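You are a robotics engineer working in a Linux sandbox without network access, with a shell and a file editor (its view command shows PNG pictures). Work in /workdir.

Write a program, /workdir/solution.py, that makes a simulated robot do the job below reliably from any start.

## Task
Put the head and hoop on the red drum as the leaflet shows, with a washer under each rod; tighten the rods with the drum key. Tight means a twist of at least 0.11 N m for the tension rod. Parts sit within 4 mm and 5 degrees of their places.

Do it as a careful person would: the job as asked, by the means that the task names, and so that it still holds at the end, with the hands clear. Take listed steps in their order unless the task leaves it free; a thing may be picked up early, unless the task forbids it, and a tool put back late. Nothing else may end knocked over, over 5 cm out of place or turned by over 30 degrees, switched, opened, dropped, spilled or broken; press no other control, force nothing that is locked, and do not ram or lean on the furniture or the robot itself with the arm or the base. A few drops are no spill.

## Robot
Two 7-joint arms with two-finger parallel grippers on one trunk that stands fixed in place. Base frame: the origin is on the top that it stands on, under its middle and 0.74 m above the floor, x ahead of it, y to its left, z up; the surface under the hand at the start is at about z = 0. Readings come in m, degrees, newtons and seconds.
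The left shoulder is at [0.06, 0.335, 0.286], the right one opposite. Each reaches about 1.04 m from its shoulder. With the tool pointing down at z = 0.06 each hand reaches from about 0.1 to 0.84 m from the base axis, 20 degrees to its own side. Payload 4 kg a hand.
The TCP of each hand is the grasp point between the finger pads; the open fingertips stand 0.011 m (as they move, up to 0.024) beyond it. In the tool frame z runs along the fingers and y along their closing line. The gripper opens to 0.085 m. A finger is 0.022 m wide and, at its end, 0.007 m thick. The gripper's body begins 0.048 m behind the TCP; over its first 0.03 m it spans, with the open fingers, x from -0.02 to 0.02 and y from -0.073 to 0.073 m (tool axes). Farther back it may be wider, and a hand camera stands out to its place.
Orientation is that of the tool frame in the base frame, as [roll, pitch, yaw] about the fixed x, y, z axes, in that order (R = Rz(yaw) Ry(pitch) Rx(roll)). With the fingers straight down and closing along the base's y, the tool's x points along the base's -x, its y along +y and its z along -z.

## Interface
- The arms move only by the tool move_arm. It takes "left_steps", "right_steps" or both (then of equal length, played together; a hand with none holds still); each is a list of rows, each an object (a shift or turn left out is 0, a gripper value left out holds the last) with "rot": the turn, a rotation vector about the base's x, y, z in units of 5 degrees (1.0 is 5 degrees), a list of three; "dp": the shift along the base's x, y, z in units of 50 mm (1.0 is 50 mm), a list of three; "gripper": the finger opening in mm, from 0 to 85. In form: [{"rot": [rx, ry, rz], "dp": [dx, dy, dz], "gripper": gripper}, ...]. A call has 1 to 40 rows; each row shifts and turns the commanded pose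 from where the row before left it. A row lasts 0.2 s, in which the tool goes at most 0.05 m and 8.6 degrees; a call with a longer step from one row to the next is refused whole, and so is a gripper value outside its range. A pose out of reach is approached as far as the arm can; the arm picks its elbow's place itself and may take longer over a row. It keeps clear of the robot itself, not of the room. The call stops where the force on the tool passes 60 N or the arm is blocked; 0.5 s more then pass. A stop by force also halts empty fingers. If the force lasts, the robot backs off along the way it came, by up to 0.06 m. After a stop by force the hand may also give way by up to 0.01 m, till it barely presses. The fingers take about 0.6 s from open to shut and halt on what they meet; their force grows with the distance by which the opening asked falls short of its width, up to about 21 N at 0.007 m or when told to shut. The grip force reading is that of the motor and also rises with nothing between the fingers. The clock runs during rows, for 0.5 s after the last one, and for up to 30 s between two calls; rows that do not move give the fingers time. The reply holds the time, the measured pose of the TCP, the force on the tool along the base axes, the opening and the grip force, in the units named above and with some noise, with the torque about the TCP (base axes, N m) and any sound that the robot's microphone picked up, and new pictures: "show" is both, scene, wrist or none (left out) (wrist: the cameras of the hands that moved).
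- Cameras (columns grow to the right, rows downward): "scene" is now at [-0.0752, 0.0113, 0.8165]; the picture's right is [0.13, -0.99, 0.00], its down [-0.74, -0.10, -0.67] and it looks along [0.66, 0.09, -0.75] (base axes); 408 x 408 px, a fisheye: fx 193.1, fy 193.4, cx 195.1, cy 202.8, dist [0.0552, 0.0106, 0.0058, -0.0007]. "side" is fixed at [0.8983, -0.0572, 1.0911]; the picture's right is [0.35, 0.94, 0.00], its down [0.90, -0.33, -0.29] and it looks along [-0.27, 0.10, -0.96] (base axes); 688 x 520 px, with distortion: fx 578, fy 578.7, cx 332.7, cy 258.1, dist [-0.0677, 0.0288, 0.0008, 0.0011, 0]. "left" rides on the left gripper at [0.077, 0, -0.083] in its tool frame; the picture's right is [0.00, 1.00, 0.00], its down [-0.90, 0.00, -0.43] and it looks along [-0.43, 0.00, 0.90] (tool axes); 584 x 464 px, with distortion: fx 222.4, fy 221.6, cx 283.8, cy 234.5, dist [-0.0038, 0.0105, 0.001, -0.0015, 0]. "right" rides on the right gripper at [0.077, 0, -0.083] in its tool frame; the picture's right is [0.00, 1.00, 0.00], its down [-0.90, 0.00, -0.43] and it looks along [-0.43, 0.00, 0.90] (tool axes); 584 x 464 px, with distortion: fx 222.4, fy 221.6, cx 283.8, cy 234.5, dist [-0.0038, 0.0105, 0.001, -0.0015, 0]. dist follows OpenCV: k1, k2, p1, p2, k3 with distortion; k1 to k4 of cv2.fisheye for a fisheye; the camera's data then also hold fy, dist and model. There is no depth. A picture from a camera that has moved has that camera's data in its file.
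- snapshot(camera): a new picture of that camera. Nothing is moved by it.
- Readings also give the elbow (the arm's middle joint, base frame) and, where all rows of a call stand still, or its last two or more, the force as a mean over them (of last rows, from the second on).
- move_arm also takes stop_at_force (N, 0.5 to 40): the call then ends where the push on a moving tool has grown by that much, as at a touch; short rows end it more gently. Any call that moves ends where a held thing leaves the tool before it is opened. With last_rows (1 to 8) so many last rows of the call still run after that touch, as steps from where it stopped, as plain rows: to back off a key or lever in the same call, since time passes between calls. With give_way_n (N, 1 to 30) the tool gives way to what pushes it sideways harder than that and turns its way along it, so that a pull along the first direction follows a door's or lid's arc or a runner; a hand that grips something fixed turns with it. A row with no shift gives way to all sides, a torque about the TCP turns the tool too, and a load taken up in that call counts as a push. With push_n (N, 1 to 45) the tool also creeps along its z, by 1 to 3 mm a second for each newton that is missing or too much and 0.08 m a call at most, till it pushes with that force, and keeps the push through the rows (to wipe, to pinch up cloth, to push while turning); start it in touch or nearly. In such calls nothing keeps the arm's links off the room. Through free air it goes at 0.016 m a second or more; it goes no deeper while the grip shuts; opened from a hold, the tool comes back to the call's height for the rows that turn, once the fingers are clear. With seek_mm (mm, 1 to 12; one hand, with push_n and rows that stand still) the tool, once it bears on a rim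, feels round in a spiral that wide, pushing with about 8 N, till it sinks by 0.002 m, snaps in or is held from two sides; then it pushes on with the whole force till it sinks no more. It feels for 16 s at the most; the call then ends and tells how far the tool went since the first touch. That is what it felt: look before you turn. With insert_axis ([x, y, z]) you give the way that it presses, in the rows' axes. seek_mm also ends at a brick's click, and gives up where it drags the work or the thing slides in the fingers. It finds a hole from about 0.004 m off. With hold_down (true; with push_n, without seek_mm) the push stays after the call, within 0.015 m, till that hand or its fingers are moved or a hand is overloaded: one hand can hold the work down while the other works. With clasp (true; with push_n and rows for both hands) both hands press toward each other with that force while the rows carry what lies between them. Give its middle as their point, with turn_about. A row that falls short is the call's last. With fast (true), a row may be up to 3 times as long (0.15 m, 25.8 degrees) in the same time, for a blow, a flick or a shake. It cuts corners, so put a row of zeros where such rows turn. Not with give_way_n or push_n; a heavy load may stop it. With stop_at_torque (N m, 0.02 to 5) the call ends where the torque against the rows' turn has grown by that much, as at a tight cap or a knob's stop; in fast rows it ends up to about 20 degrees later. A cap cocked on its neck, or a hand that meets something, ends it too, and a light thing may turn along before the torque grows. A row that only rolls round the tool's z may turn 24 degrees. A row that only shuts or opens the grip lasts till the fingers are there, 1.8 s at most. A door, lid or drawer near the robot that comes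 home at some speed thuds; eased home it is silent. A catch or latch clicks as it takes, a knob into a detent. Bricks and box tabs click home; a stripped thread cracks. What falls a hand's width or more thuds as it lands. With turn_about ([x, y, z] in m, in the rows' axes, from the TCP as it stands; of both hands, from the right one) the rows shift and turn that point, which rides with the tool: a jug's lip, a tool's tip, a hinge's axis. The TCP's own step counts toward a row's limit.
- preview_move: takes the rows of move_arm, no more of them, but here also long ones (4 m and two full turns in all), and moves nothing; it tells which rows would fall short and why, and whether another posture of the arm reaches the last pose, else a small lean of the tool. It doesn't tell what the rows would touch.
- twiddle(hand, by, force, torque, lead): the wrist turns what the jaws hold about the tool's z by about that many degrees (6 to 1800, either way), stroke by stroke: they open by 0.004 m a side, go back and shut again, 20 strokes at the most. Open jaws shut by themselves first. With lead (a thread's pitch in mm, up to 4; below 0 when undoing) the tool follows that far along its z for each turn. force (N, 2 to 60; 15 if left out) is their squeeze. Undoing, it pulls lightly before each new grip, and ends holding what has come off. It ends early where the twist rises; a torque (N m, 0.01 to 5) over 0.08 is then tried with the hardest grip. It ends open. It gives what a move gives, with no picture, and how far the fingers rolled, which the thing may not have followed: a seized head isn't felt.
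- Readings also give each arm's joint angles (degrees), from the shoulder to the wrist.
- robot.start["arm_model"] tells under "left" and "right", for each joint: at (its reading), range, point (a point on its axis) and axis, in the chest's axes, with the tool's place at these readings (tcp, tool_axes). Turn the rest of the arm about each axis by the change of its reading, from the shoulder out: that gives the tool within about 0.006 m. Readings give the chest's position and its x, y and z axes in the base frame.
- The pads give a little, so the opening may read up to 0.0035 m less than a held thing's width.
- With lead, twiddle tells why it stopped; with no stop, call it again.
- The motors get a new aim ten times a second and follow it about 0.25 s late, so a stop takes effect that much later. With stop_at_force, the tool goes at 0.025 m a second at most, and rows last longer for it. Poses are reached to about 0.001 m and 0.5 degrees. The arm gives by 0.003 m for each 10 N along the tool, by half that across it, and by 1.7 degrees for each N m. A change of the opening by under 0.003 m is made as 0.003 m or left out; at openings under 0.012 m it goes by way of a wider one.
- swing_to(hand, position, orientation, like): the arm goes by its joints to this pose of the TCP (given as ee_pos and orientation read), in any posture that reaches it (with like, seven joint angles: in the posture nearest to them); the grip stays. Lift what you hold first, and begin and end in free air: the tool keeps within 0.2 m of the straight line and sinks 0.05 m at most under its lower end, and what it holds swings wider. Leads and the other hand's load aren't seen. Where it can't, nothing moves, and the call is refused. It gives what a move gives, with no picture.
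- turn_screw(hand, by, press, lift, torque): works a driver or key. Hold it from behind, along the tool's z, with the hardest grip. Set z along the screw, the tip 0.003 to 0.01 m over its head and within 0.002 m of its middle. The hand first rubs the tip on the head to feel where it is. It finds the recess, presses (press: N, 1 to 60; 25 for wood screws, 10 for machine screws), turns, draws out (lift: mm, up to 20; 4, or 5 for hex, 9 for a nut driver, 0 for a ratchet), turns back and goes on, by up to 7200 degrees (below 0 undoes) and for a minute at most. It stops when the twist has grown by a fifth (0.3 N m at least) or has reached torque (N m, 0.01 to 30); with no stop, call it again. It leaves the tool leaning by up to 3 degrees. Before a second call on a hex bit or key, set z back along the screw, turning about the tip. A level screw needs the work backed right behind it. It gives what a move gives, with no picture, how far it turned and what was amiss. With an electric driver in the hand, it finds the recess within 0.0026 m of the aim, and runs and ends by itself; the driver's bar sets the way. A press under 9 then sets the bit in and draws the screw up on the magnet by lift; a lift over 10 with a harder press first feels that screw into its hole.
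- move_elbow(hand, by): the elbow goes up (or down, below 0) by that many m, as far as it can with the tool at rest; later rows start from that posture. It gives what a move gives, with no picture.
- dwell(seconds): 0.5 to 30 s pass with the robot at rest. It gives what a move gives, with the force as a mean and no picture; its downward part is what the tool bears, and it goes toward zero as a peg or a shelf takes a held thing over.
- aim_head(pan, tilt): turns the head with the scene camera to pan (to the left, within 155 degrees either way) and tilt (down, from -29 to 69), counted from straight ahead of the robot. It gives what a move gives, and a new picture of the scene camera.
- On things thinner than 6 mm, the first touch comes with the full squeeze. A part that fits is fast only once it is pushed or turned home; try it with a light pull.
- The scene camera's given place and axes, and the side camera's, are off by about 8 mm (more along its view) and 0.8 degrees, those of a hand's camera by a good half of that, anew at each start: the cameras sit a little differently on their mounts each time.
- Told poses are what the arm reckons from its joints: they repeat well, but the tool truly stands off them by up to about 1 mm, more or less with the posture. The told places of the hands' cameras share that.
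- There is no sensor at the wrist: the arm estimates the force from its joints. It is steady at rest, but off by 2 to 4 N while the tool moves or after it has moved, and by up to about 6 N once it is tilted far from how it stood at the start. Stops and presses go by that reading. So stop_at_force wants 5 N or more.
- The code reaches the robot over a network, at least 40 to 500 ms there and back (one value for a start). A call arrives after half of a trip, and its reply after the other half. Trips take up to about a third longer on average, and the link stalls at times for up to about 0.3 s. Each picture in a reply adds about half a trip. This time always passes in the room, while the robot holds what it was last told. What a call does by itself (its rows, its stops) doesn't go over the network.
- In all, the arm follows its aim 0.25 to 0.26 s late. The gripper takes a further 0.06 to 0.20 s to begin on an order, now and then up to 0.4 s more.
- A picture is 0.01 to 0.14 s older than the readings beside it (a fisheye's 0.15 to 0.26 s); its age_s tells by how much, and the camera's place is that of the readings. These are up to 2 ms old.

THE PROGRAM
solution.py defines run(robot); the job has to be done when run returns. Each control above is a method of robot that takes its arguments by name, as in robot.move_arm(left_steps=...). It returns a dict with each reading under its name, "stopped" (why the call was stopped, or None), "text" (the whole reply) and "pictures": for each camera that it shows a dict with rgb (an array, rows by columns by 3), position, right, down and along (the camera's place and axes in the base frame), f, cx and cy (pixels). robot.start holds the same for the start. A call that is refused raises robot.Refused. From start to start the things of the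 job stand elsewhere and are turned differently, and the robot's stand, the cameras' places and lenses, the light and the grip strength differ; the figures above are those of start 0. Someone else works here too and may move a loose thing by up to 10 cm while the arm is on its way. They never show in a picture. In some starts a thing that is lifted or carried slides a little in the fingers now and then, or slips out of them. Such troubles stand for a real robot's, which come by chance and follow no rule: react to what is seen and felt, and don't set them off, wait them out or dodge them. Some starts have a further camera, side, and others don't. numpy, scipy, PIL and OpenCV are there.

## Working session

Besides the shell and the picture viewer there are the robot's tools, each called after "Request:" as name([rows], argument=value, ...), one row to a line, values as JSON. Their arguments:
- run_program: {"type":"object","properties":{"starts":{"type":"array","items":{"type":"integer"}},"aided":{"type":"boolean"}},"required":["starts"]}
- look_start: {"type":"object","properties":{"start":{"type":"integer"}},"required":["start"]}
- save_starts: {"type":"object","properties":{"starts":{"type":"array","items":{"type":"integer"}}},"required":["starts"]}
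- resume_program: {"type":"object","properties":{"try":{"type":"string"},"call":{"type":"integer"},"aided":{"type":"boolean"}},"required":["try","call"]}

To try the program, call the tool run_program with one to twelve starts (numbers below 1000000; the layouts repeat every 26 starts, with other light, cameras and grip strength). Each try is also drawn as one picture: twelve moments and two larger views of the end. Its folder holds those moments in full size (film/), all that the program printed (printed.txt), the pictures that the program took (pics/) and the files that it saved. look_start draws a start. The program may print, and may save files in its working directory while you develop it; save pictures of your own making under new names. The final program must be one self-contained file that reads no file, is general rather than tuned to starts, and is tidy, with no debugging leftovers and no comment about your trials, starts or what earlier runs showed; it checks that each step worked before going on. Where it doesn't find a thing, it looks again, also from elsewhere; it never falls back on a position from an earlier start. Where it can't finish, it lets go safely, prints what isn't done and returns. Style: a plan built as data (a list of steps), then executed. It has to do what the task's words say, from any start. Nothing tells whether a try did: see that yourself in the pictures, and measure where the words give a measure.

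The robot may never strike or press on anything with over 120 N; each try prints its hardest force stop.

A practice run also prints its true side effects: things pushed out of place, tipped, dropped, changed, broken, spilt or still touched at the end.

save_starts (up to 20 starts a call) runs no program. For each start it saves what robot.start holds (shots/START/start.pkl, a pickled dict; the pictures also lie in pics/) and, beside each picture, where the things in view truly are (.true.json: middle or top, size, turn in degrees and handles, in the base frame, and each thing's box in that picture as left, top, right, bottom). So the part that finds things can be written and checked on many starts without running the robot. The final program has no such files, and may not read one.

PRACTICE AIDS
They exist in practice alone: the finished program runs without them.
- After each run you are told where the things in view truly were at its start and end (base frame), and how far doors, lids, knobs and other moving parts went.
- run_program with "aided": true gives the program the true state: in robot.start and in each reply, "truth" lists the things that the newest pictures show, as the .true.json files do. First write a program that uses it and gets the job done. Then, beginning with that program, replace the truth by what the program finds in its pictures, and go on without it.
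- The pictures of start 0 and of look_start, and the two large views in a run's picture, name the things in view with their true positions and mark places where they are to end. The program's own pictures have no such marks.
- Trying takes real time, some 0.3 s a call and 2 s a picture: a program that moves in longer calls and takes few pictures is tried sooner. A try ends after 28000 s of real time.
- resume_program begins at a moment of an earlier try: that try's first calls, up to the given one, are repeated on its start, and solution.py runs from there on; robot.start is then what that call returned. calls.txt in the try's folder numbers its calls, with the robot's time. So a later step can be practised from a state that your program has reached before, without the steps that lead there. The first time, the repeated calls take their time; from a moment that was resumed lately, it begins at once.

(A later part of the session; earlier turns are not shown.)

Request:
run_program(starts=[62,63,64,65,66,67,68,69,70,71,72,73], aided=false)

```text
start 62: the program ran to its end; ended at 1204 s after 586 calls; force stops 0; side effects: none; picture: runs/047_start62/film.png
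truly, at the start (base frame, m): drum shell middle [0.506, -0.01, 0.05], turned -132.0 degrees; drum head middle [0.56, -0.295, 0.069], turned 90.0 degrees; drum hoop middle [0.554, 0.332, 0.015], turned -139.0 degrees; sleeved washer middle [0.695, -0.17, 0.033], turned 92.0 degrees; sleeved washer middle [0.694, -0.132, 0.033], turned 90.0 degrees; sleeved washer middle [0.694, -0.094, 0.033], turned 90.0 degrees; sleeved washer middle [0.694, -0.056, 0.033], turned 90.0 degrees; tension rod middle [0.694, -0.018, 0.03], turned 90.0 degrees; tension rod middle [0.694, 0.02, 0.03], turned 90.0 degrees; tension rod middle [0.694, 0.058, 0.03], turned 90.0 degrees; tension rod middle [0.694, 0.096, 0.03], turned 90.0 degrees; drum key middle [0.694, 0.145, 0.05], turned -180.0 degrees; leaflet middle [0.215, 0.039, 0.133], turned 82.0 degrees; yellow patch lead middle [0.415, 0.532, 0.004]
truly, at the end (base frame, m): drum shell middle [0.506, -0.009, 0.05], turned -132.0 degrees; drum head middle [0.505, -0.008, 0.093], turned 90.0 degrees; drum hoop middle [0.505, -0.009, 0.098], turned -133.0 degrees; sleeved washer middle [0.627, -0.003, 0.097], turned 99.0 degrees; sleeved washer middle [0.5, 0.113, 0.097], turned -176.0 degrees; sleeved washer middle [0.384, -0.015, 0.097], turned -96.0 degrees; sleeved washer middle [0.511, -0.13, 0.097], turned -89.0 degrees; tension rod middle [0.627, -0.003, 0.083], turned 36.0 degrees; tension rod middle [0.5, 0.113, 0.083], turned 134.0 degrees; tension rod middle [0.384, -0.015, 0.083], turned -136.0 degrees; tension rod middle [0.512, -0.131, 0.083], turned -53.0 degrees; yellow patch lead middle [0.415, 0.532, 0.004]; microphone barrel middle [0.34, -0.63, 0.052], turned -90.0 degrees; yellow patch plug middle [0.276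, 0.508, 0.008], turned -90.0 degrees; green patch lead middle [0.415, 0.625, 0.004]; yellow patch plug middle [0.276, 0.556, 0.008], turned -90.0 degrees
The drum is assembled.

start 63: the program ran to its end; ended at 1323 s after 705 calls; force stops 0; side effects: none; picture: runs/047_start63/film.png
truly, at the start (base frame, m): drum shell middle [0.506, -0.027, 0.05], turned -25.0 degrees; drum head middle [0.56, -0.295, 0.069], turned 90.0 degrees; drum hoop middle [0.5, 0.294, 0.015], turned 18.0 degrees; sleeved washer middle [0.694, -0.17, 0.033], turned 90.0 degrees; sleeved washer middle [0.694, -0.132, 0.033], turned 90.0 degrees; sleeved washer middle [0.694, -0.094, 0.033], turned 90.0 degrees; sleeved washer middle [0.694, -0.056, 0.033], turned 90.0 degrees; tension rod middle [0.694, -0.018, 0.03], turned 90.0 degrees; tension rod middle [0.694, 0.02, 0.03], turned 90.0 degrees; tension rod middle [0.694, 0.058, 0.03], turned 90.0 degrees; tension rod middle [0.694, 0.096, 0.03], turned 90.0 degrees; leaflet middle [0.205, -0.015, 0.133], turned 98.0 degrees; drum key middle [0.694, 0.145, 0.05], turned -180.0 degrees
truly, at the end (base frame, m): drum shell middle [0.505, -0.028, 0.05], turned -25.0 degrees; drum head middle [0.505, -0.028, 0.093], turned 91.0 degrees; drum hoop middle [0.505, -0.028, 0.098], turned -24.0 degrees; sleeved washer middle [0.619, 0.015, 0.097], turned 110.0 degrees; sleeved washer middle [0.462, 0.086, 0.097], turned 19.0 degrees; sleeved washer middle [0.391, -0.07, 0.097], turned -70.0 degrees; sleeved washer middle [0.548, -0.142, 0.097], turned -71.0 degrees; tension rod middle [0.62, 0.015, 0.083], turned 71.0 degrees; tension rod middle [0.463, 0.087, 0.083], turned 157.0 degrees; tension rod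 middle [0.391, -0.07, 0.083], turned -113.0 degrees; tension rod middle [0.548, -0.142, 0.083], turned -43.0 degrees; yellow patch lead middle [0.415, 0.532, 0.004]; microphone barrel middle [0.34, -0.63, 0.052], turned -90.0 degrees; yellow patch plug middle [0.276, 0.508, 0.008], turned -90.0 degrees; yellow patch plug middle [0.276, 0.556, 0.008], turned -90.0 degrees; green patch lead middle [0.415, 0.625, 0.004]
put rod 1 into its lug: a rod does not go into its lug
The drum is assembled.

start 64: the program ran to its end; ended at 1405 s after 592 calls; force stops 0; side effects: none; picture: runs/047_start64/film.png
truly, at the start (base frame, m): drum shell middle [0.516, -0.043, 0.05], turned 109.0 degrees; drum head middle [0.56, -0.295, 0.069], turned 90.0 degrees; drum hoop middle [0.525, 0.253, 0.015], turned -172.0 degrees; sleeved washer middle [0.694, -0.17, 0.033], turned 90.0 degrees; sleeved washer middle [0.694, -0.132, 0.033], turned 90.0 degrees; sleeved washer middle [0.694, -0.094, 0.033], turned 90.0 degrees; sleeved washer middle [0.694, -0.056, 0.033], turned 90.0 degrees; tension rod middle [0.694, -0.018, 0.03], turned 90.0 degrees; tension rod middle [0.694, 0.02, 0.03], turned 90.0 degrees; tension rod middle [0.694, 0.058, 0.03], turned 90.0 degrees; tension rod middle [0.694, 0.096, 0.03], turned 90.0 degrees; leaflet middle [0.207, -0.041, 0.133], turned 95.0 degrees; drum key middle [0.694, 0.145, 0.05], turned -180.0 degrees
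truly, at the end (base frame, m): drum shell middle [0.517, -0.043, 0.05], turned 108.0 degrees; drum head middle [0.517, -0.043, 0.093], turned 90.0 degrees; drum hoop middle [0.517, -0.043, 0.098], turned -162.0 degrees; sleeved washer middle [0.571, 0.066, 0.097], turned 153.0 degrees; sleeved washer middle [0.408, 0.012, 0.097], turned -118.0 degrees; sleeved washer middle [0.462, -0.152, 0.097], turned -27.0 degrees; sleeved washer middle [0.626, -0.097, 0.097], turned 62.0 degrees; tension rod middle [0.571, 0.066, 0.083], turned 102.0 degrees; tension rod middle [0.408, 0.012, 0.083], turned -160.0 degrees; tension rod middle [0.462, -0.152, 0.083], turned -77.0 degrees; tension rod middle [0.626, -0.098, 0.083], turned 7.0 degrees; yellow patch lead middle [0.415, 0.532, 0.004]; microphone barrel middle [0.34, -0.63, 0.052], turned -90.0 degrees; yellow patch plug middle [0.276, 0.508, 0.008], turned -90.0 degrees; yellow patch plug middle [0.276, 0.556, 0.008], turned -90.0 degrees; green patch lead middle [0.415, 0.625, 0.004]
The drum is assembled.

start 65: the program ran to its end; ended at 1162 s after 588 calls; force stops 0; side effects: none; picture: runs/047_start65/film.png
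truly, at the start (base frame, m): drum shell middle [0.502, -0.019, 0.05], turned 83.0 degrees; drum head middle [0.56, -0.295, 0.069], turned 90.0 degrees; drum hoop middle [0.521, 0.366, 0.015], turned -173.0 degrees; sleeved washer middle [0.694, -0.17, 0.033], turned 90.0 degrees; sleeved washer middle [0.694, -0.132, 0.033], turned 90.0 degrees; sleeved washer middle [0.694, -0.094, 0.033], turned 90.0 degrees; sleeved washer middle [0.694, -0.056, 0.033], turned 90.0 degrees; tension rod middle [0.694, -0.018, 0.03], turned 90.0 degrees; tension rod middle [0.694, 0.02, 0.03], turned 90.0 degrees; tension rod middle [0.694, 0.058, 0.03], turned 90.0 degrees; tension rod middle [0.694, 0.096, 0.03], turned 90.0 degrees; leaflet middle [0.227, -0.021, 0.133], turned 81.0 degrees; drum key middle [0.694, 0.145, 0.05], turned -180.0 degrees
truly, at the end (base frame, m): drum shell middle [0.502, -0.019, 0.05], turned 82.0 degrees; drum head middle [0.502, -0.019, 0.093], turned 90.0 degrees; drum hoop middle [0.503, -0.018, 0.098], turned 172.0 degrees; sleeved washer middle [0.599, 0.056, 0.097], turned 123.0 degrees; sleeved washer middle [0.429, 0.078, 0.097], turned -143.0 degrees; sleeved washer middle [0.405, -0.093, 0.097], turned -78.0 degrees; sleeved washer middle [0.576, -0.115, 0.097], turned -51.0 degrees; tension rod middle [0.599, 0.055, 0.083], turned 78.0 degrees; tension rod middle [0.428, 0.078, 0.083], turned 168.0 degrees; tension rod middle [0.405, -0.093, 0.083], turned -102.0 degrees; tension rod middle [0.576, -0.116, 0.083], turned -11.0 degrees; yellow patch lead middle [0.415, 0.532, 0.004]; microphone barrel middle [0.34, -0.63, 0.052], turned -90.0 degrees; yellow patch plug middle [0.276, 0.508, 0.008], turned -90.0 degrees; green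 patch lead middle [0.415, 0.625, 0.004]; yellow patch plug middle [0.276, 0.556, 0.008], turned -90.0 degrees
The drum is assembled.

start 66: the program ran to its end; ended at 1199 s after 587 calls; force stops 0; side effects: none; picture: runs/047_start66/film.png
truly, at the start (base frame, m): drum shell middle [0.502, 0.027, 0.05], turned 63.0 degrees; drum head middle [0.56, -0.295, 0.069], turned 90.0 degrees; drum hoop middle [0.559, 0.332, 0.015], turned 176.0 degrees; sleeved washer middle [0.694, -0.17, 0.033], turned 90.0 degrees; sleeved washer middle [0.694, -0.132, 0.033], turned 90.0 degrees; sleeved washer middle [0.694, -0.094, 0.033], turned 90.0 degrees; sleeved washer middle [0.694, -0.056, 0.033], turned 90.0 degrees; tension rod middle [0.694, -0.018, 0.03], turned 90.0 degrees; tension rod middle [0.694, 0.02, 0.03], turned 90.0 degrees; tension rod middle [0.694, 0.058, 0.03], turned 90.0 degrees; tension rod middle [0.694, 0.096, 0.03], turned 90.0 degrees; leaflet middle [0.227, -0.042, 0.133], turned 92.0 degrees; drum key middle [0.694, 0.145, 0.05], turned -180.0 degrees
truly, at the end (base frame, m): drum shell middle [0.501, 0.027, 0.05], turned 62.0 degrees; drum head middle [0.501, 0.027, 0.093], turned 89.0 degrees; drum hoop middle [0.501, 0.027, 0.098], turned -118.0 degrees; sleeved washer middle [0.618, 0.063, 0.097], turned 105.0 degrees; sleeved washer middle [0.466, 0.144, 0.097], turned -167.0 degrees; sleeved washer middle [0.385, -0.009, 0.097], turned -74.0 degrees; sleeved washer middle [0.537, -0.089, 0.097], turned -74.0 degrees; tension rod middle [0.618, 0.063, 0.083], turned 59.0 degrees; tension rod middle [0.465, 0.144, 0.083], turned 149.0 degrees; tension rod middle [0.385, -0.009, 0.083], turned -115.0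 degrees; tension rod middle [0.537, -0.09, 0.083], turned -38.0 degrees; yellow patch lead middle [0.415, 0.532, 0.004]; microphone barrel middle [0.34, -0.63, 0.052], turned -90.0 degrees; yellow patch plug middle [0.276, 0.508, 0.008], turned -90.0 degrees; yellow patch plug middle [0.276, 0.556, 0.008], turned -90.0 degrees; green patch lead middle [0.415, 0.625, 0.004]
The drum is assembled.

start 67: the program ran to its end; ended at 1562 s after 741 calls; force stops 0; side effects: none; picture: runs/047_start67/film.png
truly, at the start (base frame, m): drum shell middle [0.518, 0.046, 0.05], turned 63.0 degrees; drum head middle [0.56, -0.295, 0.069], turned 90.0 degrees; drum hoop middle [0.618, 0.333, 0.015], turned -15.0 degrees; sleeved washer middle [0.694, -0.17, 0.033], turned 90.0 degrees; sleeved washer middle [0.694, -0.132, 0.033], turned 90.0 degrees; sleeved washer middle [0.694, -0.094, 0.033], turned 90.0 degrees; sleeved washer middle [0.694, -0.056, 0.033], turned 90.0 degrees; tension rod middle [0.694, -0.018, 0.03], turned 90.0 degrees; tension rod middle [0.694, 0.02, 0.03], turned 90.0 degrees; tension rod middle [0.694, 0.058, 0.03], turned 90.0 degrees; tension rod middle [0.694, 0.096, 0.03], turned 90.0 degrees; leaflet middle [0.244, -0.056, 0.133], turned 82.0 degrees; drum key middle [0.694, 0.145, 0.05], turned -180.0 degrees
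truly, at the end (base frame, m): drum shell middle [0.52, 0.045, 0.05], turned 63.0 degrees; drum head middle [0.52, 0.045, 0.093], turned 90.0 degrees; drum hoop middle [0.52, 0.046, 0.098], turned -27.0 degrees; sleeved washer middle [0.636, 0.084, 0.097], turned 103.0 degrees; sleeved washer middle [0.482, 0.161, 0.097], turned -163.0 degrees; sleeved washer middle [0.404, 0.008, 0.097], turned -82.0 degrees; sleeved washer middle [0.558, -0.07, 0.097], turned -82.0 degrees; tension rod middle [0.636, 0.084, 0.083], turned 57.0 degrees; tension rod middle [0.482, 0.161, 0.083], turned 157.0 degrees; tension rod middle [0.404, 0.007, 0.083], turned -121.0 degrees; tension rod middle [0.558, -0.07, 0.083], turned -38.0 degrees; yellow patch lead middle [0.415, 0.532, 0.004]; microphone barrel middle [0.34, -0.63, 0.052], turned -90.0 degrees; yellow patch plug middle [0.276, 0.508, 0.008], turned -90.0 degrees; yellow patch plug middle [0.276, 0.556, 0.008], turned -90.0 degrees; green patch lead middle [0.415, 0.625, 0.004]
put rod 1 into its lug: a part slipped from the fingers
tighten rod 2: the key is no longer in the fingers
tighten rod 2: a part slipped from the fingers
The drum is assembled.

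start 68: the program ran to its end; ended at 1314 s after 696 calls; force stops 0; side effects: none; picture: runs/047_start68/film.png
truly, at the start (base frame, m): drum shell middle [0.522, 0.025, 0.05], turned 104.0 degrees; drum head middle [0.56, -0.295, 0.069], turned 90.0 degrees; drum hoop middle [0.494, 0.31, 0.015], turned -13.0 degrees; sleeved washer middle [0.694, -0.17, 0.033], turned 90.0 degrees; sleeved washer middle [0.694, -0.132, 0.033], turned 90.0 degrees; sleeved washer middle [0.694, -0.094, 0.033], turned 90.0 degrees; sleeved washer middle [0.694, -0.056, 0.033], turned 90.0 degrees; tension rod middle [0.694, -0.018, 0.03], turned 90.0 degrees; tension rod middle [0.694, 0.02, 0.03], turned 90.0 degrees; tension rod middle [0.694, 0.058, 0.03], turned 90.0 degrees; tension rod middle [0.694, 0.096, 0.03], turned 90.0 degrees; leaflet middle [0.216, 0.0, 0.133], turned 83.0 degrees; drum key middle [0.694, 0.145, 0.05], turned -180.0 degrees; yellow patch plug middle [0.276, 0.508, 0.008], turned -90.0 degrees; yellow patch lead middle [0.415, 0.532, 0.004]
truly, at the end (base frame, m): drum shell middle [0.521, 0.022, 0.05], turned 105.0 degrees; drum head middle [0.52, 0.021, 0.093], turned 91.0 degrees; drum hoop middle [0.521, 0.022, 0.098], turned 15.0 degrees; sleeved washer middle [0.582, 0.127, 0.097], turned 167.0 degrees; sleeved washer middle [0.416, 0.083, 0.097], turned -117.0 degrees; sleeved washer middle [0.459, -0.083, 0.097], turned -29.0 degrees; sleeved washer middle [0.626, -0.04, 0.097], turned 56.0 degrees; tension rod middle [0.583, 0.127, 0.083], turned 92.0 degrees; tension rod middle [0.416, 0.083, 0.083], turned -160.0 degrees; tension rod middle [0.459, -0.084, 0.083], turned -76.0 degrees; tension rod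 middle [0.626, -0.04, 0.083], turned -3.0 degrees; yellow patch lead middle [0.415, 0.532, 0.004]; microphone barrel middle [0.34, -0.63, 0.052], turned -90.0 degrees; yellow patch plug middle [0.276, 0.508, 0.008], turned -90.0 degrees; yellow patch plug middle [0.276, 0.556, 0.008], turned -90.0 degrees; green patch lead middle [0.415, 0.625, 0.004]
run rod 3 down: the key is no longer in the fingers
put the key back: the key is no longer in the fingers
The drum is assembled.

start 69: the program ran to its end; ended at 1141 s after 591 calls; force stops 0; side effects: none; picture: runs/047_start69/film.png
truly, at the start (base frame, m): drum shell middle [0.488, -0.043, 0.05], turned 174.0 degrees; drum head middle [0.56, -0.295, 0.069], turned 90.0 degrees; drum hoop middle [0.517, 0.357, 0.015], turned -5.0 degrees; sleeved washer middle [0.694, -0.17, 0.033], turned 90.0 degrees; sleeved washer middle [0.694, -0.132, 0.033], turned 90.0 degrees; sleeved washer middle [0.694, -0.094, 0.033], turned 90.0 degrees; sleeved washer middle [0.694, -0.056, 0.033], turned 90.0 degrees; tension rod middle [0.694, -0.018, 0.03], turned 90.0 degrees; tension rod middle [0.694, 0.02, 0.03], turned 90.0 degrees; tension rod middle [0.694, 0.058, 0.03], turned 90.0 degrees; tension rod middle [0.694, 0.096, 0.03], turned 90.0 degrees; leaflet middle [0.236, -0.01, 0.133], turned 83.0 degrees; drum key middle [0.694, 0.145, 0.05], turned -180.0 degrees; yellow patch plug middle [0.276, 0.508, 0.008], turned -90.0 degrees; yellow patch lead middle [0.415, 0.532, 0.004]
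truly, at the end (base frame, m): drum shell middle [0.488, -0.041, 0.05], turned 175.0 degrees; drum head middle [0.488, -0.041, 0.093], turned 76.0 degrees; drum hoop middle [0.488, -0.04, 0.098], turned -5.0 degrees; sleeved washer middle [0.582, 0.037, 0.097], turned 129.0 degrees; sleeved washer middle [0.41, 0.053, 0.097], turned -140.0 degrees; sleeved washer middle [0.394, -0.119, 0.097], turned -50.0 degrees; sleeved washer middle [0.566, -0.135, 0.097], turned -51.0 degrees; tension rod middle [0.582, 0.037, 0.083], turned 71.0 degrees; tension rod middle [0.41, 0.053, 0.083], turned 170.0 degrees; tension rod middle [0.394, -0.119, 0.083], turned -93.0 degrees; tension rod middle [0.566, -0.135, 0.083], turned -17.0 degrees; yellow patch lead middle [0.415, 0.532, 0.004]; microphone barrel middle [0.34, -0.63, 0.052], turned -90.0 degrees; yellow patch plug middle [0.276, 0.508, 0.008], turned -90.0 degrees; yellow patch plug middle [0.276, 0.556, 0.008], turned -90.0 degrees; green patch lead middle [0.415, 0.625, 0.004]
The drum is assembled.

start 70: the program ran to its end; ended at 1340 s after 616 calls; force stops 0; side effects: none; picture: runs/047_start70/film.png
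truly, at the start (base frame, m): drum shell middle [0.524, -0.066, 0.05], turned -178.0 degrees; drum head middle [0.56, -0.295, 0.069], turned 90.0 degrees; drum hoop middle [0.554, 0.322, 0.015], turned -156.0 degrees; sleeved washer middle [0.694, -0.17, 0.033], turned 90.0 degrees; sleeved washer middle [0.694, -0.132, 0.033], turned 90.0 degrees; sleeved washer middle [0.694, -0.094, 0.033], turned 90.0 degrees; sleeved washer middle [0.694, -0.056, 0.033], turned 90.0 degrees; tension rod middle [0.694, -0.018, 0.03], turned 90.0 degrees; tension rod middle [0.694, 0.02, 0.03], turned 90.0 degrees; tension rod middle [0.694, 0.058, 0.03], turned 90.0 degrees; tension rod middle [0.694, 0.096, 0.03], turned 90.0 degrees; leaflet middle [0.221, -0.022, 0.133], turned 102.0 degrees; drum key middle [0.694, 0.145, 0.05], turned -180.0 degrees
truly, at the end (base frame, m): drum shell middle [0.535, -0.057, 0.05], turned 175.0 degrees; drum head middle [0.535, -0.057, 0.093], turned 68.0 degrees; drum hoop middle [0.535, -0.057, 0.098], turned 175.0 degrees; sleeved washer middle [0.628, 0.022, 0.097], turned 128.0 degrees; sleeved washer middle [0.457, 0.036, 0.097], turned 168.0 degrees; sleeved washer middle [0.442, -0.135, 0.097], turned -51.0 degrees; sleeved washer middle [0.624, 0.04, 0.007], turned 89.0 degrees; tension rod middle [0.629, 0.022, 0.083], turned 86.0 degrees; tension rod middle [0.457, 0.037, 0.083], turned 151.0 degrees; tension rod middle [0.442, -0.135, 0.083], turned -107.0 degrees; tension rod middle [0.614, -0.15, 0.083], turned 41.0 degrees; yellow patch lead middle [0.415, 0.532, 0.004]; microphone barrel middle [0.34, -0.63, 0.052], turned -90.0 degrees; yellow patch plug middle [0.276, 0.508, 0.008], turned -90.0 degrees; yellow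 patch plug middle [0.276, 0.556, 0.008], turned -90.0 degrees; green patch lead middle [0.415, 0.625, 0.004]
tighten rod 2: a rod was not found in its lug
The drum is assembled.

start 71: the program ran to its end; ended at 1385 s after 588 calls; force stops 0; side effects: none; picture: runs/047_start71/film.png
truly, at the start (base frame, m): drum shell middle [0.522, 0.005, 0.05], turned -165.0 degrees; drum head middle [0.56, -0.295, 0.069], turned 90.0 degrees; drum hoop middle [0.551, 0.362, 0.015], turned 178.0 degrees; sleeved washer middle [0.694, -0.17, 0.033], turned 90.0 degrees; sleeved washer middle [0.694, -0.132, 0.033], turned 90.0 degrees; sleeved washer middle [0.694, -0.094, 0.033], turned 90.0 degrees; sleeved washer middle [0.694, -0.056, 0.033], turned 90.0 degrees; tension rod middle [0.694, -0.018, 0.03], turned 90.0 degrees; tension rod middle [0.694, 0.02, 0.03], turned 90.0 degrees; tension rod middle [0.694, 0.058, 0.03], turned 90.0 degrees; tension rod middle [0.694, 0.096, 0.03], turned 90.0 degrees; leaflet middle [0.211, 0.016, 0.133], turned 95.0 degrees; drum key middle [0.694, 0.145, 0.05], turned -180.0 degrees
truly, at the end (base frame, m): drum shell middle [0.522, 0.005, 0.05], turned -166.0 degrees; drum head middle [0.521, 0.004, 0.093], turned 89.0 degrees; drum hoop middle [0.522, 0.005, 0.098], turned -166.0 degrees; sleeved washer middle [0.585, 0.109, 0.097], turned 148.0 degrees; sleeved washer middle [0.418, 0.068, 0.097], turned -123.0 degrees; sleeved washer middle [0.459, -0.099, 0.097], turned -32.0 degrees; sleeved washer middle [0.626, -0.058, 0.097], turned 58.0 degrees; tension rod middle [0.585, 0.109, 0.083], turned 98.0 degrees; tension rod middle [0.417, 0.068, 0.083], turned -173.0 degrees; tension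 rod middle [0.459, -0.1, 0.083], turned -80.0 degrees; tension rod middle [0.626, -0.058, 0.083], turned -3.0 degrees; yellow patch lead middle [0.415, 0.532, 0.004]; microphone barrel middle [0.34, -0.63, 0.052], turned -90.0 degrees; yellow patch plug middle [0.276, 0.508, 0.008], turned -90.0 degrees; yellow patch plug middle [0.276, 0.556, 0.008], turned -90.0 degrees; green patch lead middle [0.415, 0.625, 0.004]
The drum is assembled.

start 72: the program ran to its end; ended at 1190 s after 604 calls; force stops 0; side effects: none; picture: runs/047_start72/film.png
truly, at the start (base frame, m): drum shell middle [0.491, 0.076, 0.05], turned 171.0 degrees; drum head middle [0.56, -0.295, 0.069], turned 90.0 degrees; drum hoop middle [0.463, 0.367, 0.015], turned -93.0 degrees; sleeved washer middle [0.694, -0.17, 0.033], turned 90.0 degrees; sleeved washer middle [0.694, -0.132, 0.033], turned 90.0 degrees; sleeved washer middle [0.694, -0.094, 0.033], turned 90.0 degrees; sleeved washer middle [0.694, -0.056, 0.033], turned 90.0 degrees; tension rod middle [0.694, -0.018, 0.03], turned 90.0 degrees; tension rod middle [0.694, 0.02, 0.03], turned 90.0 degrees; tension rod middle [0.694, 0.058, 0.03], turned 90.0 degrees; tension rod middle [0.694, 0.096, 0.03], turned 90.0 degrees; leaflet middle [0.263, -0.073, 0.133], turned 90.0 degrees; drum key middle [0.694, 0.145, 0.05], turned -180.0 degrees
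truly, at the end (base frame, m): drum shell middle [0.491, 0.076, 0.05], turned 171.0 degrees; drum head middle [0.49, 0.076, 0.093], turned 89.0 degrees; drum hoop middle [0.491, 0.076, 0.098], turned -9.0 degrees; sleeved washer middle [0.59, 0.148, 0.097], turned 124.0 degrees; sleeved washer middle [0.42, 0.175, 0.097], turned -170.0 degrees; sleeved washer middle [0.392, 0.005, 0.097], turned -56.0 degrees; sleeved washer middle [0.562, -0.023, 0.097], turned -55.0 degrees; tension rod middle [0.59, 0.147, 0.083], turned 67.0 degrees; tension rod middle [0.392, 0.005, 0.083], turned -104.0 degrees; tension rod middle [0.562, -0.023, 0.083], turned -19.0 degrees; yellow patch lead middle [0.415, 0.532, 0.004]; microphone barrel middle [0.34, -0.63, 0.052], turned -90.0 degrees; yellow patch plug middle [0.276, 0.508, 0.008], turned -90.0 degrees; yellow patch plug middle [0.276, 0.556, 0.008], turned -90.0 degrees; green patch lead middle [0.415, 0.625, 0.004]; green patch plug middle [0.276, 0.601, 0.008], turned -90.0 degrees
put rod 1 into its lug: a part slipped from the fingers
The drum is assembled.

start 73: the program ran to its end; ended at 1178 s after 632 calls; force stops 0; side effects: none; picture: runs/047_start73/film.png
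truly, at the start (base frame, m): drum shell middle [0.524, 0.02, 0.05], turned 90.0 degrees; drum head middle [0.56, -0.295, 0.069], turned 90.0 degrees; drum hoop middle [0.485, 0.352, 0.015], turned 5.0 degrees; sleeved washer middle [0.694, -0.17, 0.033], turned 90.0 degrees; sleeved washer middle [0.694, -0.132, 0.033], turned 90.0 degrees; sleeved washer middle [0.694, -0.094, 0.033], turned 90.0 degrees; sleeved washer middle [0.694, -0.056, 0.033], turned 90.0 degrees; tension rod middle [0.694, -0.018, 0.03], turned 90.0 degrees; tension rod middle [0.694, 0.02, 0.03], turned 90.0 degrees; tension rod middle [0.694, 0.058, 0.03], turned 90.0 degrees; tension rod middle [0.694, 0.096, 0.03], turned 90.0 degrees; leaflet middle [0.233, -0.022, 0.133], turned 90.0 degrees; drum key middle [0.694, 0.145, 0.05], turned -180.0 degrees
truly, at the end (base frame, m): drum shell middle [0.524, 0.021, 0.05], turned 90.0 degrees; drum head middle [0.524, 0.022, 0.093], turned 90.0 degrees; drum hoop middle [0.524, 0.022, 0.098], turned 0.0 degrees; sleeved washer middle [0.611, 0.108, 0.097], turned 130.0 degrees; sleeved washer middle [0.438, 0.108, 0.097], turned -137.0 degrees; sleeved washer middle [0.438, -0.064, 0.097], turned -47.0 degrees; sleeved washer middle [0.61, -0.065, 0.097], turned -47.0 degrees; tension rod middle [0.611, 0.107, 0.083], turned 79.0 degrees; tension rod middle [0.438, 0.108, 0.083], turned 176.0 degrees; tension rod middle [0.438, -0.065, 0.083], turned -95.0 degrees; tension rod middle [0.61, -0.065, 0.083], turned -25.0 degrees; yellow patch lead middle [0.415, 0.532, 0.004]; microphone barrel middle [0.34, -0.63, 0.052], turned -90.0 degrees; yellow patch plug middle [0.276, 0.508, 0.008], turned -90.0 degrees; green patch lead middle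 [0.415, 0.625, 0.004]; yellow patch plug middle [0.276, 0.556, 0.008], turned -90.0 degrees
The drum is assembled.
```

View /workdir/runs/047_start70/film.png

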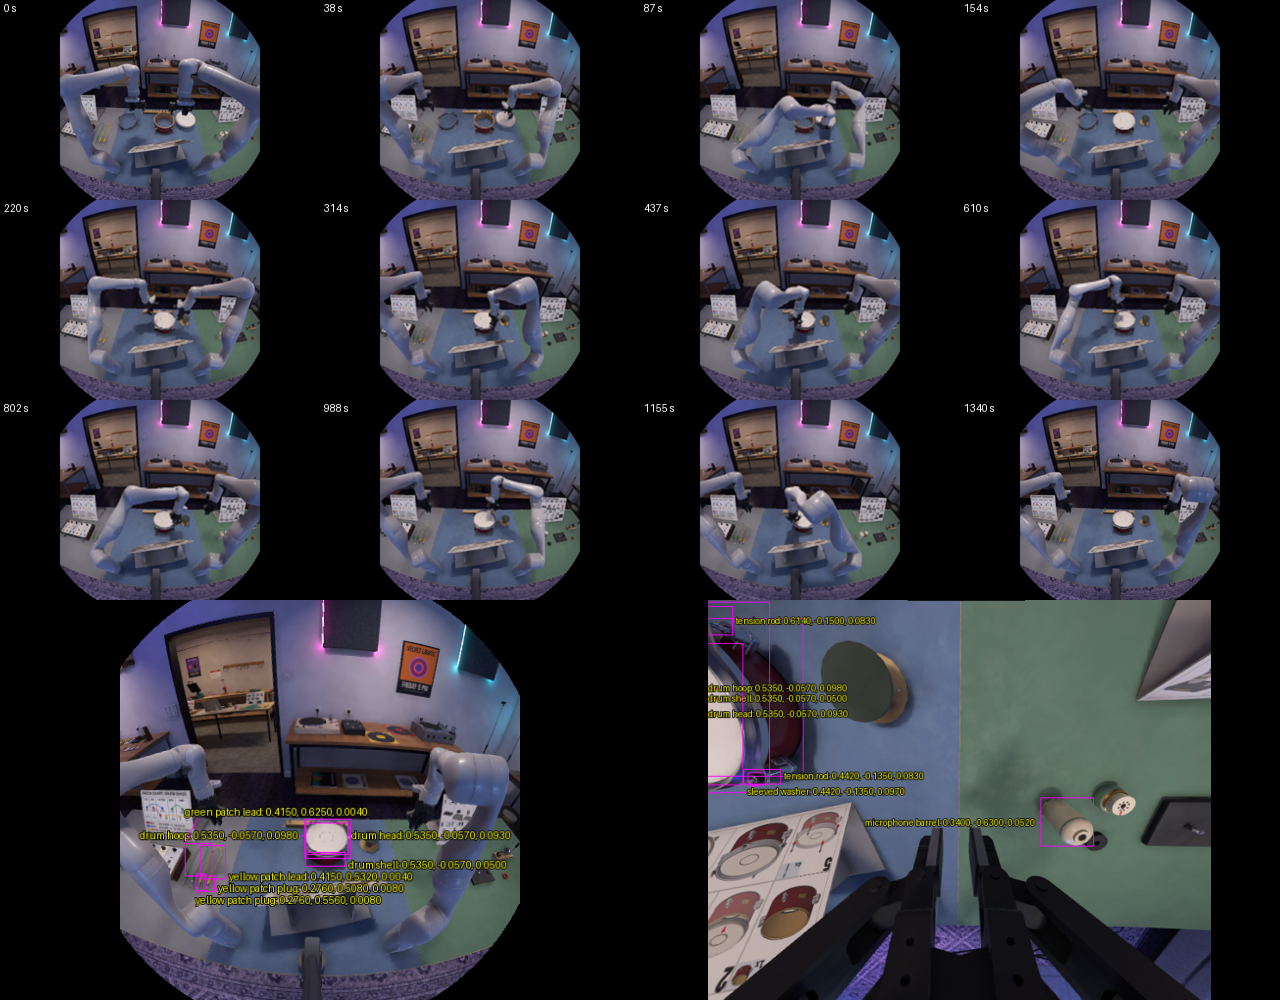

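```bash
cd /workdir && ls runs/047_start70 && ls runs/047_start70/pics | wc -l && head -30 runs/047_start70/calls.txt && cat src/g_small.py
```

```text
calls.txt
film
film.png
pics
printed.txt
solution.py
188
1 5.7 s move_arm
2 11.2 s move_arm
3 11.5 s snapshot
4 16.5 s move_arm
5 16.8 s snapshot
6 20.7 s move_arm
7 21.0 s snapshot
8 25.0 s move_arm
9 25.3 s snapshot
10 27.1 s move_arm
11 27.4 s snapshot
12 31.3 s move_arm
13 31.6 s snapshot
14 33.4 s move_arm
15 33.6 s snapshot
16 37.6 s move_arm
17 37.9 s snapshot
18 39.7 s move_arm
19 40.0 s snapshot
20 42.0 s move_arm
21 42.3 s snapshot
22 46.9 s move_arm
23 47.2 s snapshot
24 50.0 s move_arm
25 50.3 s snapshot
26 57.9 s move_arm
27 58.2 s snapshot
28 62.0 s move_arm
29 62.3 s snapshot
30 70.2 s move_arm


# ---------------------------------------------------------------- washers and rods
# A shape gives a part's outline, about the middle of its foot, as seen from an eye in the part's axes.

EAR_EDGE = np.vstack([arc(0.0107, -0.003, 20, -58, 58),
                      *(segment((0.006, 0.0089 * s, -0.003), (-0.007, 0.0184 * s, -0.003), 10) for s in (1, -1))])
WASHER_TRIES = [(ahead, 0.0, 0.0) for ahead in (0.0, 0.002, -0.002, 0.004, -0.004)]
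WASHER_PLAY = 0.0015  # how far a rod can stand off the middle of an ear's hole


def washer_shape(eye):
    return np.vstack([post(eye, WASHER_RADIUS, 0.0, WASHER_TALL), arc(WASHER_BORE, WASHER_TALL - 0.001, 14)])


def rod_shape(eye):
    corners = ROD_SQUARE / np.sqrt(2) * heading(np.arange(45, 406, 90)) + ROD_LONG * UP
    return np.vstack([arc(*ROD_COLLAR, 28), *(segment(a, b, 4) for a, b in zip(corners, corners[1:]))])


def key_shape(eye):
    return block(eye, KEY_WING, KEY_TALL, 0.003)


def bare_ear(eye):
    return np.vstack([EAR_EDGE, arc(0.0040, -0.0015, 20)])


def washer_on_ear(eye):
    return np.vstack([EAR_EDGE, washer_shape(eye)])


def racked_rod(eye):
    edges = [segment((x, -0.025, RACK_TOP), (x, 0.025, RACK_TOP), 14) for x in (-RACK_HALF, RACK_HALF)]
    holes = [arc(0.0033, RACK_TOP, 12, centre=(0.0, y)) for y in (-RACK_PITCH, 0.0, RACK_PITCH)]
    return np.vstack([rod_shape(eye), *edges, *holes])


def rack_end(eye):
    """The top of the rack, about the foot of the key's peg."""
    end = RACK_ENDS[1] - KEY_SLOT
    return np.vstack([*(segment((x, -0.04, 0.0), (x, end, 0.0), 20) for x in (-RACK_HALF, RACK_HALF)),
                      segment((-RACK_HALF, end, 0.0), (RACK_HALF, end, 0.0), 24)])


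def racked_key(eye):
    return np.vstack([key_shape(eye), rack_end(eye)])


def over_ear(shape, spot, station):
    """The shape of a part that stands at a lug, with the washer and the ear below its head."""
    below = placed(np.vstack([EAR_EDGE, arc(WASHER_RADIUS, WASHER_TALL, 28)]), (EAR_SEAT - spot.at[2]) * UP, station - spot.yaw)
    return lambda eye: np.vstack([shape(eye), below])


def locate(views, shape, guess, reach=0.005, least=0.25):
    """A small thing near a guess and at its height; None if it is not there."""
    outlines = {view: guess.put(shape(turn(-guess.yaw * UP) @ (view.eye - guess.at))) for view in views}
    shift, = search(views, outlines[views[0]], grid((0.0, 0.0), reach, 0.0005), 1.0)
    shift, match = fit(views, lambda values, view: placed(outlines[view], level(values)), shift[:2], (0.0005, 0.0005), (0.7,))
    return Spot(guess.at + level(shift), guess.yaw) if match > least else None


@dataclass
class Part:
    """A kind of small part, and how the fingers take it."""
    name: str
    racked: object  # its shape in the rack
    slots: tuple  # its places along the rack
    foot: float  # the height of its foot there
    grip: float  # the height of the fingertips over its foot
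    inset: float  # how far from the middle of the pads it is held
    lean: float
    opening: float
    width: float

    def pose(self, foot, side):
        tip = np.array([-self.inset, 0.0, fingertip(self.width)])
        return pose_with(tip, foot + self.grip * UP, tool_axes(side, self.lean, side + 180))

    def home(self, job, index=0):
        return Spot(level(job.slot(self.slots[index]), self.foot), job.rack.yaw)


WASHER = Part("washer", washer_shape, tuple(RACK_PITCH * np.arange(4)), RACK_TOP, 0.0025, 0.0045, 10.0, 0.026, 0.0142)
ROD = Part("rod", racked_rod, tuple(RACK_PITCH * np.arange(4, 8)), 0.0, 0.0523, 0.003, 10.0, 0.020, 0.0053)
KEY = Part("key", racked_key, (KEY_SLOT,), RACK_TOP, 0.027, 0.0, 0.0, 0.024, 0.007)


@dataclass
class Rod:
    """A rod in its lug: its foot, the heading of its head's flats, and how far it has been turned in."""
    at: np.ndarray
    yaw: float
    turned: float = 0.0

    @property
    def socket(self):
        """Where the key's foot is when it is on this rod."""
        return self.at + (ROD_LONG - KEY_SOCKET) * UP


class Grasp:
    """A small part between the fingers of a hand."""

    def __init__(self, hand, part, foot):
        self.hand, self.part = hand, part
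        self.tip = (foot - hand.pose.at) @ hand.pose.axes * (1, 0, 1)

    def pose(self, foot, side):
        return pose_with(self.tip, foot, self.part.pose(foot, side).axes)

    @property
    def foot(self):
        return self.hand.pose.point(self.tip)

    def holds(self):
        return -0.002 < self.hand.opening - self.part.width < 0.003

    def check(self):
        if not self.holds():
            raise Trouble(f"the {self.part.name} is no longer in the fingers")

    def survey(self, job, foot, side):
        """Two views of what lies below, with the part's foot carried to a place."""
        views = [job.alone(self.hand).look_from(self.pose(foot - inward * heading(side), side)) for inward in (0.022, 0.0)]
        self.check()
        return views

    def aim_at(self, foot, side):
        self.hand.settle(self.pose(foot, side), self.tip)

    def lower(self, z, force=6.0):
        """Straight down until the part's foot is at this height or touches; give its height."""
        self.hand.feel(self.hand.aim.shifted((z - self.foot[2]) * UP), force)
        self.check()
        return self.foot[2]

    def insert(self, mouth, side, least, most, force, tries):
        """Sink the part's foot in at a mouth; where it meets the edge, lift it and try a little beside."""
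        for ahead, aside, twist in tries:
            self.aim_at(mouth + turn(side * UP) @ (ahead, aside, 0.007), side + twist)
            if self.lower(mouth[2] - most, force) < mouth[2] - least:
                return
            self.hand.rise(0.007)
        raise Trouble(f"the {self.part.name} did not go in")

    def firm(self):
        """Whether the part holds the hand still against a slight sway to either side."""
        hand, rest, places = self.hand, self.hand.aim, []
        across = rest.axes[:, 1]
        for sway in (0.002, -0.002):
            hand.rig.play({hand: [rest.shifted(sway * across)] * 3})
            places.append(hand.pose.at @ across)
        hand.move(rest)
        return places[0] - places[1] < 0.0007

    def regrip(self, foot):
        """Open on the standing part, and shut again with the tool's axis over its foot."""
        hand = self.hand
        hand.grip(self.part.opening)
        hand.rise(0.003)
        pose = self.part.pose(foot, hand.pose.side)
        hand.aim = hand.pose
        hand.move(pose)
        hand.grip(0.0)
        self.tip = (foot - hand.pose.at) @ hand.pose.axes * (1, 0, 1)
        self.check()


def room(job, hand, part, foot, side, drum=True):
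    """How much clearance and reach a hand has to spare when it holds a part at a place."""
    pose = part.pose(foot, side)
    body = gripper_points(part.opening)
    gap = job.gaps(pose.point(body[body[:, 2] < -0.01]), drum).min()
    return min(gap, hand.spare_reach(pose.shifted(0.03 * UP)))


def seize(job, hand, part, foot, side):
    """Come down on a standing part and shut the fingers on it; None if they don't get it."""
    pose = part.pose(foot, side)
    if norm(level(pose.at - hand.aim.at)) > 0.01:
        hand.travel(pose.shifted(0.022 * UP), CRUISE, part.opening)
    hand.settle(pose.shifted(0.008 * UP), (foot - pose.at) @ pose.axes)
    hand.feel(hand.aim.shifted((pose.at[2] - hand.pose.at[2]) * UP))
    hand.grip(0.0)
    if (grasp := Grasp(hand, part, foot)).holds():
        job.held = grasp
    else:
        hand.grip(part.opening)
        hand.rise(0.022)
    return job.held


def take(job, hand, part, shape, guess, side):
    """Look and feel for a part that should stand at a place, and take hold of it; None if it is not there."""
    hover = part.pose(guess.at + 0.022 * UP, side)
    found = locate([hand.look_from(hover, CRUISE, part.opening)], shape, guess, 0.0035)
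    if found is None:
        found = locate([hand.look_from(hover.shifted(0.015 * UP - 0.05 * heading(side)), 0.0)], shape, guess, 0.008, 0.3)
    return seize(job, hand, part, (found or guess).at, side)


def fetch(job, part, index):
    """A part from the rack, else from its lug or wherever it has fallen, in the hand that has the most room."""
    home = part.home(job, index)
    place = job.lug(index, EAR_SEAT if part is WASHER else EAR_SEAT + WASHER_TALL)

    def at_lug(hand):
        return room(job, hand, part, place, job.station(index), drum=False)

    def ease(hand, side):
        return (min(room(job, hand, part, home.at, side), at_lug(hand), 0.02)
                - 0.00002 * abs(side) + 0.01 * hand.spare_reach(part.pose(home.at, side)))
    hand, side = max(product(job.rig.hands, home.yaw + np.array([0, 90, -90])), key=lambda pair: ease(*pair))
    if grasp := take(job, job.alone(hand), part, part.racked, home, side):
        hand.rise(RACK_TOP + 0.014 - part.foot, 0.006)
        grasp.check()
        return grasp
    hand, fallen = max(job.rig.hands, key=at_lug), Spot(place if part is WASHER else level(place, LUG_TOP), job.station(index))
    shape = washer_shape if part is WASHER else rod_shape
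    return take(job, job.alone(hand), part, shape, fallen, fallen.yaw) or retrieve(job, part, hand)


def let_go(job, rise=0.03):
    hand = job.held.hand
    hand.grip(job.held.part.width + 0.011)
    job.held = None
    hand.rise(rise)


def put_washer(job, index):
    side, seat, grasp = job.station(index), job.lug(index, EAR_SEAT), job.held or fetch(job, WASHER, index)
    ear = locate(grasp.survey(job, seat + 0.035 * UP, side), bare_ear, Spot(seat, side), 0.006, 0.22)
    if ear is None:
        raise Trouble("an ear of the hoop was not found")
    grasp.aim_at(ear.at + 0.009 * UP, side)
    grasp.lower(EAR_SEAT + 0.0005)
    let_go(job)
    for out, up in ((0.02, 0.052), (-0.04, 0.06)):
        pose = Pose(seat + up * UP + out * heading(side), tool_axes(side, WASHER.lean, side + 180))
        washer = locate([grasp.hand.look_from(pose, CRUISE, 0.04)], washer_shape, ear, 0.004)
        if washer is not None:
            job.washers[index] = washer
            return
    raise Trouble("a washer does not sit on its ear")


def thread_rod(grasp, axis, side, swing):
    """Push a rod down along an axis, its tip swung a little off it; tell whether the lug's thread took it."""
    hand, along = grasp.hand, (swing - ROD.grip * UP) / norm(swing - ROD.grip * UP)
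    axes = turn(np.degrees(np.cross(-UP, along))) @ ROD.pose(axis, side).axes
    hand.settle(pose_with(grasp.tip, level(axis + swing, LUG_TOP + 0.006), axes), grasp.tip)
    hand.feel(hand.aim.shifted((grasp.foot[2] - ROD_SEAT + 0.002) * along), 8.0)
    grasp.check()
    return grasp.firm() or grasp.firm()


def feed_rod(job, grasp, index):
    """Pass a rod down through its washer until the lug's thread takes it."""
    side, washer = job.station(index), job.washers[index]
    washer = locate(grasp.survey(job, washer.at + (WASHER_TALL + 0.025) * UP, side), washer_on_ear, washer, 0.004, 0.17)
    if washer is None:
        raise Trouble("a washer was not found on its ear")
    grasp.insert(washer.at + WASHER_TALL * UP, side, 0.008, 0.030, 6.0, WASHER_TRIES)
    toward = level(job.lug(index) - washer.at)
    axis = washer.at + toward * min(0.55, WASHER_PLAY / norm(toward))
    for swing in [np.zeros(3), *0.0025 * heading(bearing(toward) + np.array([0, 72, -72, 144, -144]))]:
        if thread_rod(grasp, axis, side, swing):
            return
        grasp.hand.rise(LUG_TOP + 0.005 - grasp.foot[2], 0.004)
    grasp.aim_at(level(washer.at, LUG_TOP + 0.008), side)
    raise Trouble("a rod does not go into its lug")


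def put_rod(job, index):
    grasp = job.held or fetch(job, ROD, index)
    if norm(grasp.foot - job.lug(index, LUG_TOP)) > 0.01 or not grasp.firm():
        feed_rod(job, grasp, index)
    by_corners = grasp.hand.opening > ROD.width + 0.0015
    job.rods[index] = Rod(level(grasp.foot, ROD_SEAT), job.station(index) + 45 * by_corners)
    let_go(job)
```

```bash
cd /workdir && ls runs/047_start70/pics | tr '\n' ' '; cat runs/047_start70/printed.txt; cat runs/047_start70/pics/$(ls runs/047_start70/pics | grep json | sed -n 40p)
```

```text
000_left.json 000_left.png 000_right.json 000_right.png 000_scene.json 000_scene.png 000_side.json 000_side.png 005_right.json 005_right.png 008_right.json 008_right.png 010_right.json 010_right.png 013_right.json 013_right.png 015_right.json 015_right.png 018_right.json 018_right.png 020_right.json 020_right.png 023_right.json 023_right.png 025_right.json 025_right.png 027_right.json 027_right.png 030_right.json 030_right.png 032_right.json 032_right.png 035_right.json 035_right.png 037_right.json 037_right.png 042_right.json 042_right.png 060_right.json 060_right.png 062_right.json 062_right.png 068_right.json 068_right.png 072_left.json 072_left.png 075_left.json 075_left.png 077_left.json 077_left.png 079_left.json 079_left.png 082_left.json 082_left.png 084_left.json 084_left.png 086_left.json 086_left.png 089_left.json 089_left.png 091_left.json 091_left.png 094_left.json 094_left.png 096_left.json 096_left.png 099_left.json 099_left.png 103_left.json 103_left.png 104_right.json 104_right.png 122_left.json 122_left.png 123_right.json 123_right.png 126_left.json 126_left.png 127_right.json 127_right.png 129_left.json 129_left.png 130_right.json 130_right.png 136_left.json 136_left.png 137_right.json 137_right.png 141_right.json 141_right.png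 147_right.json 147_right.png 150_right.json 150_right.png 158_right.json 158_right.png 161_right.json 161_right.png 167_right.json 167_right.png 170_right.json 170_right.png 178_right.json 178_right.png 181_right.json 181_right.png 187_right.json 187_right.png 189_right.json 189_right.png 196_right.json 196_right.png 198_right.json 198_right.png 205_right.json 205_right.png 207_right.json 207_right.png 215_right.json 215_right.png 217_right.json 217_right.png 226_right.json 226_right.png 228_right.json 228_right.png 255_left.json 255_left.png 262_left.json 262_left.png 264_left.json 264_left.png 276_left.json 276_left.png 284_left.json 284_left.png 286_left.json 286_left.png 298_left.json 298_left.png 304_left.json 304_left.png 306_left.json 306_left.png 319_left.json 319_left.png 325_left.json 325_left.png 329_left.json 329_left.png 368_left.json 368_left.png 371_left.json 371_left.png 413_left.json 413_left.png 416_left.json 416_left.png 465_right.json 465_right.png 468_right.json 468_right.png 521_right.json 521_right.png 524_right.json 524_right.png 529_left.json 529_left.png 531_left.json 531_left.png 534_left.json 534_left.png 537_right.json 537_right.png 578_right.json 578_right.png 581_right.json 581_right.png 617_right.json 617_right.png 620_right.json 620_right.png 665_left.json 665_left.png 668_left.json 668_left.png 673_left.json 673_left.png tighten rod 2: a rod was not found in its lug
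The drum is assembled.
{"position": [0.5082, -0.1315, 0.2437], "right": [0.9776, -0.2104, 0.0136], "down": [-0.2093, -0.9601, 0.1854], "along": [-0.026, -0.1841, -0.9826], "f": 222.4, "cx": 283.8, "cy": 234.5, "fy": 221.6, "dist": [-0.0038, 0.0105, 0.001, -0.0015, 0], "model": "radial", "age_s": 0.049}
```

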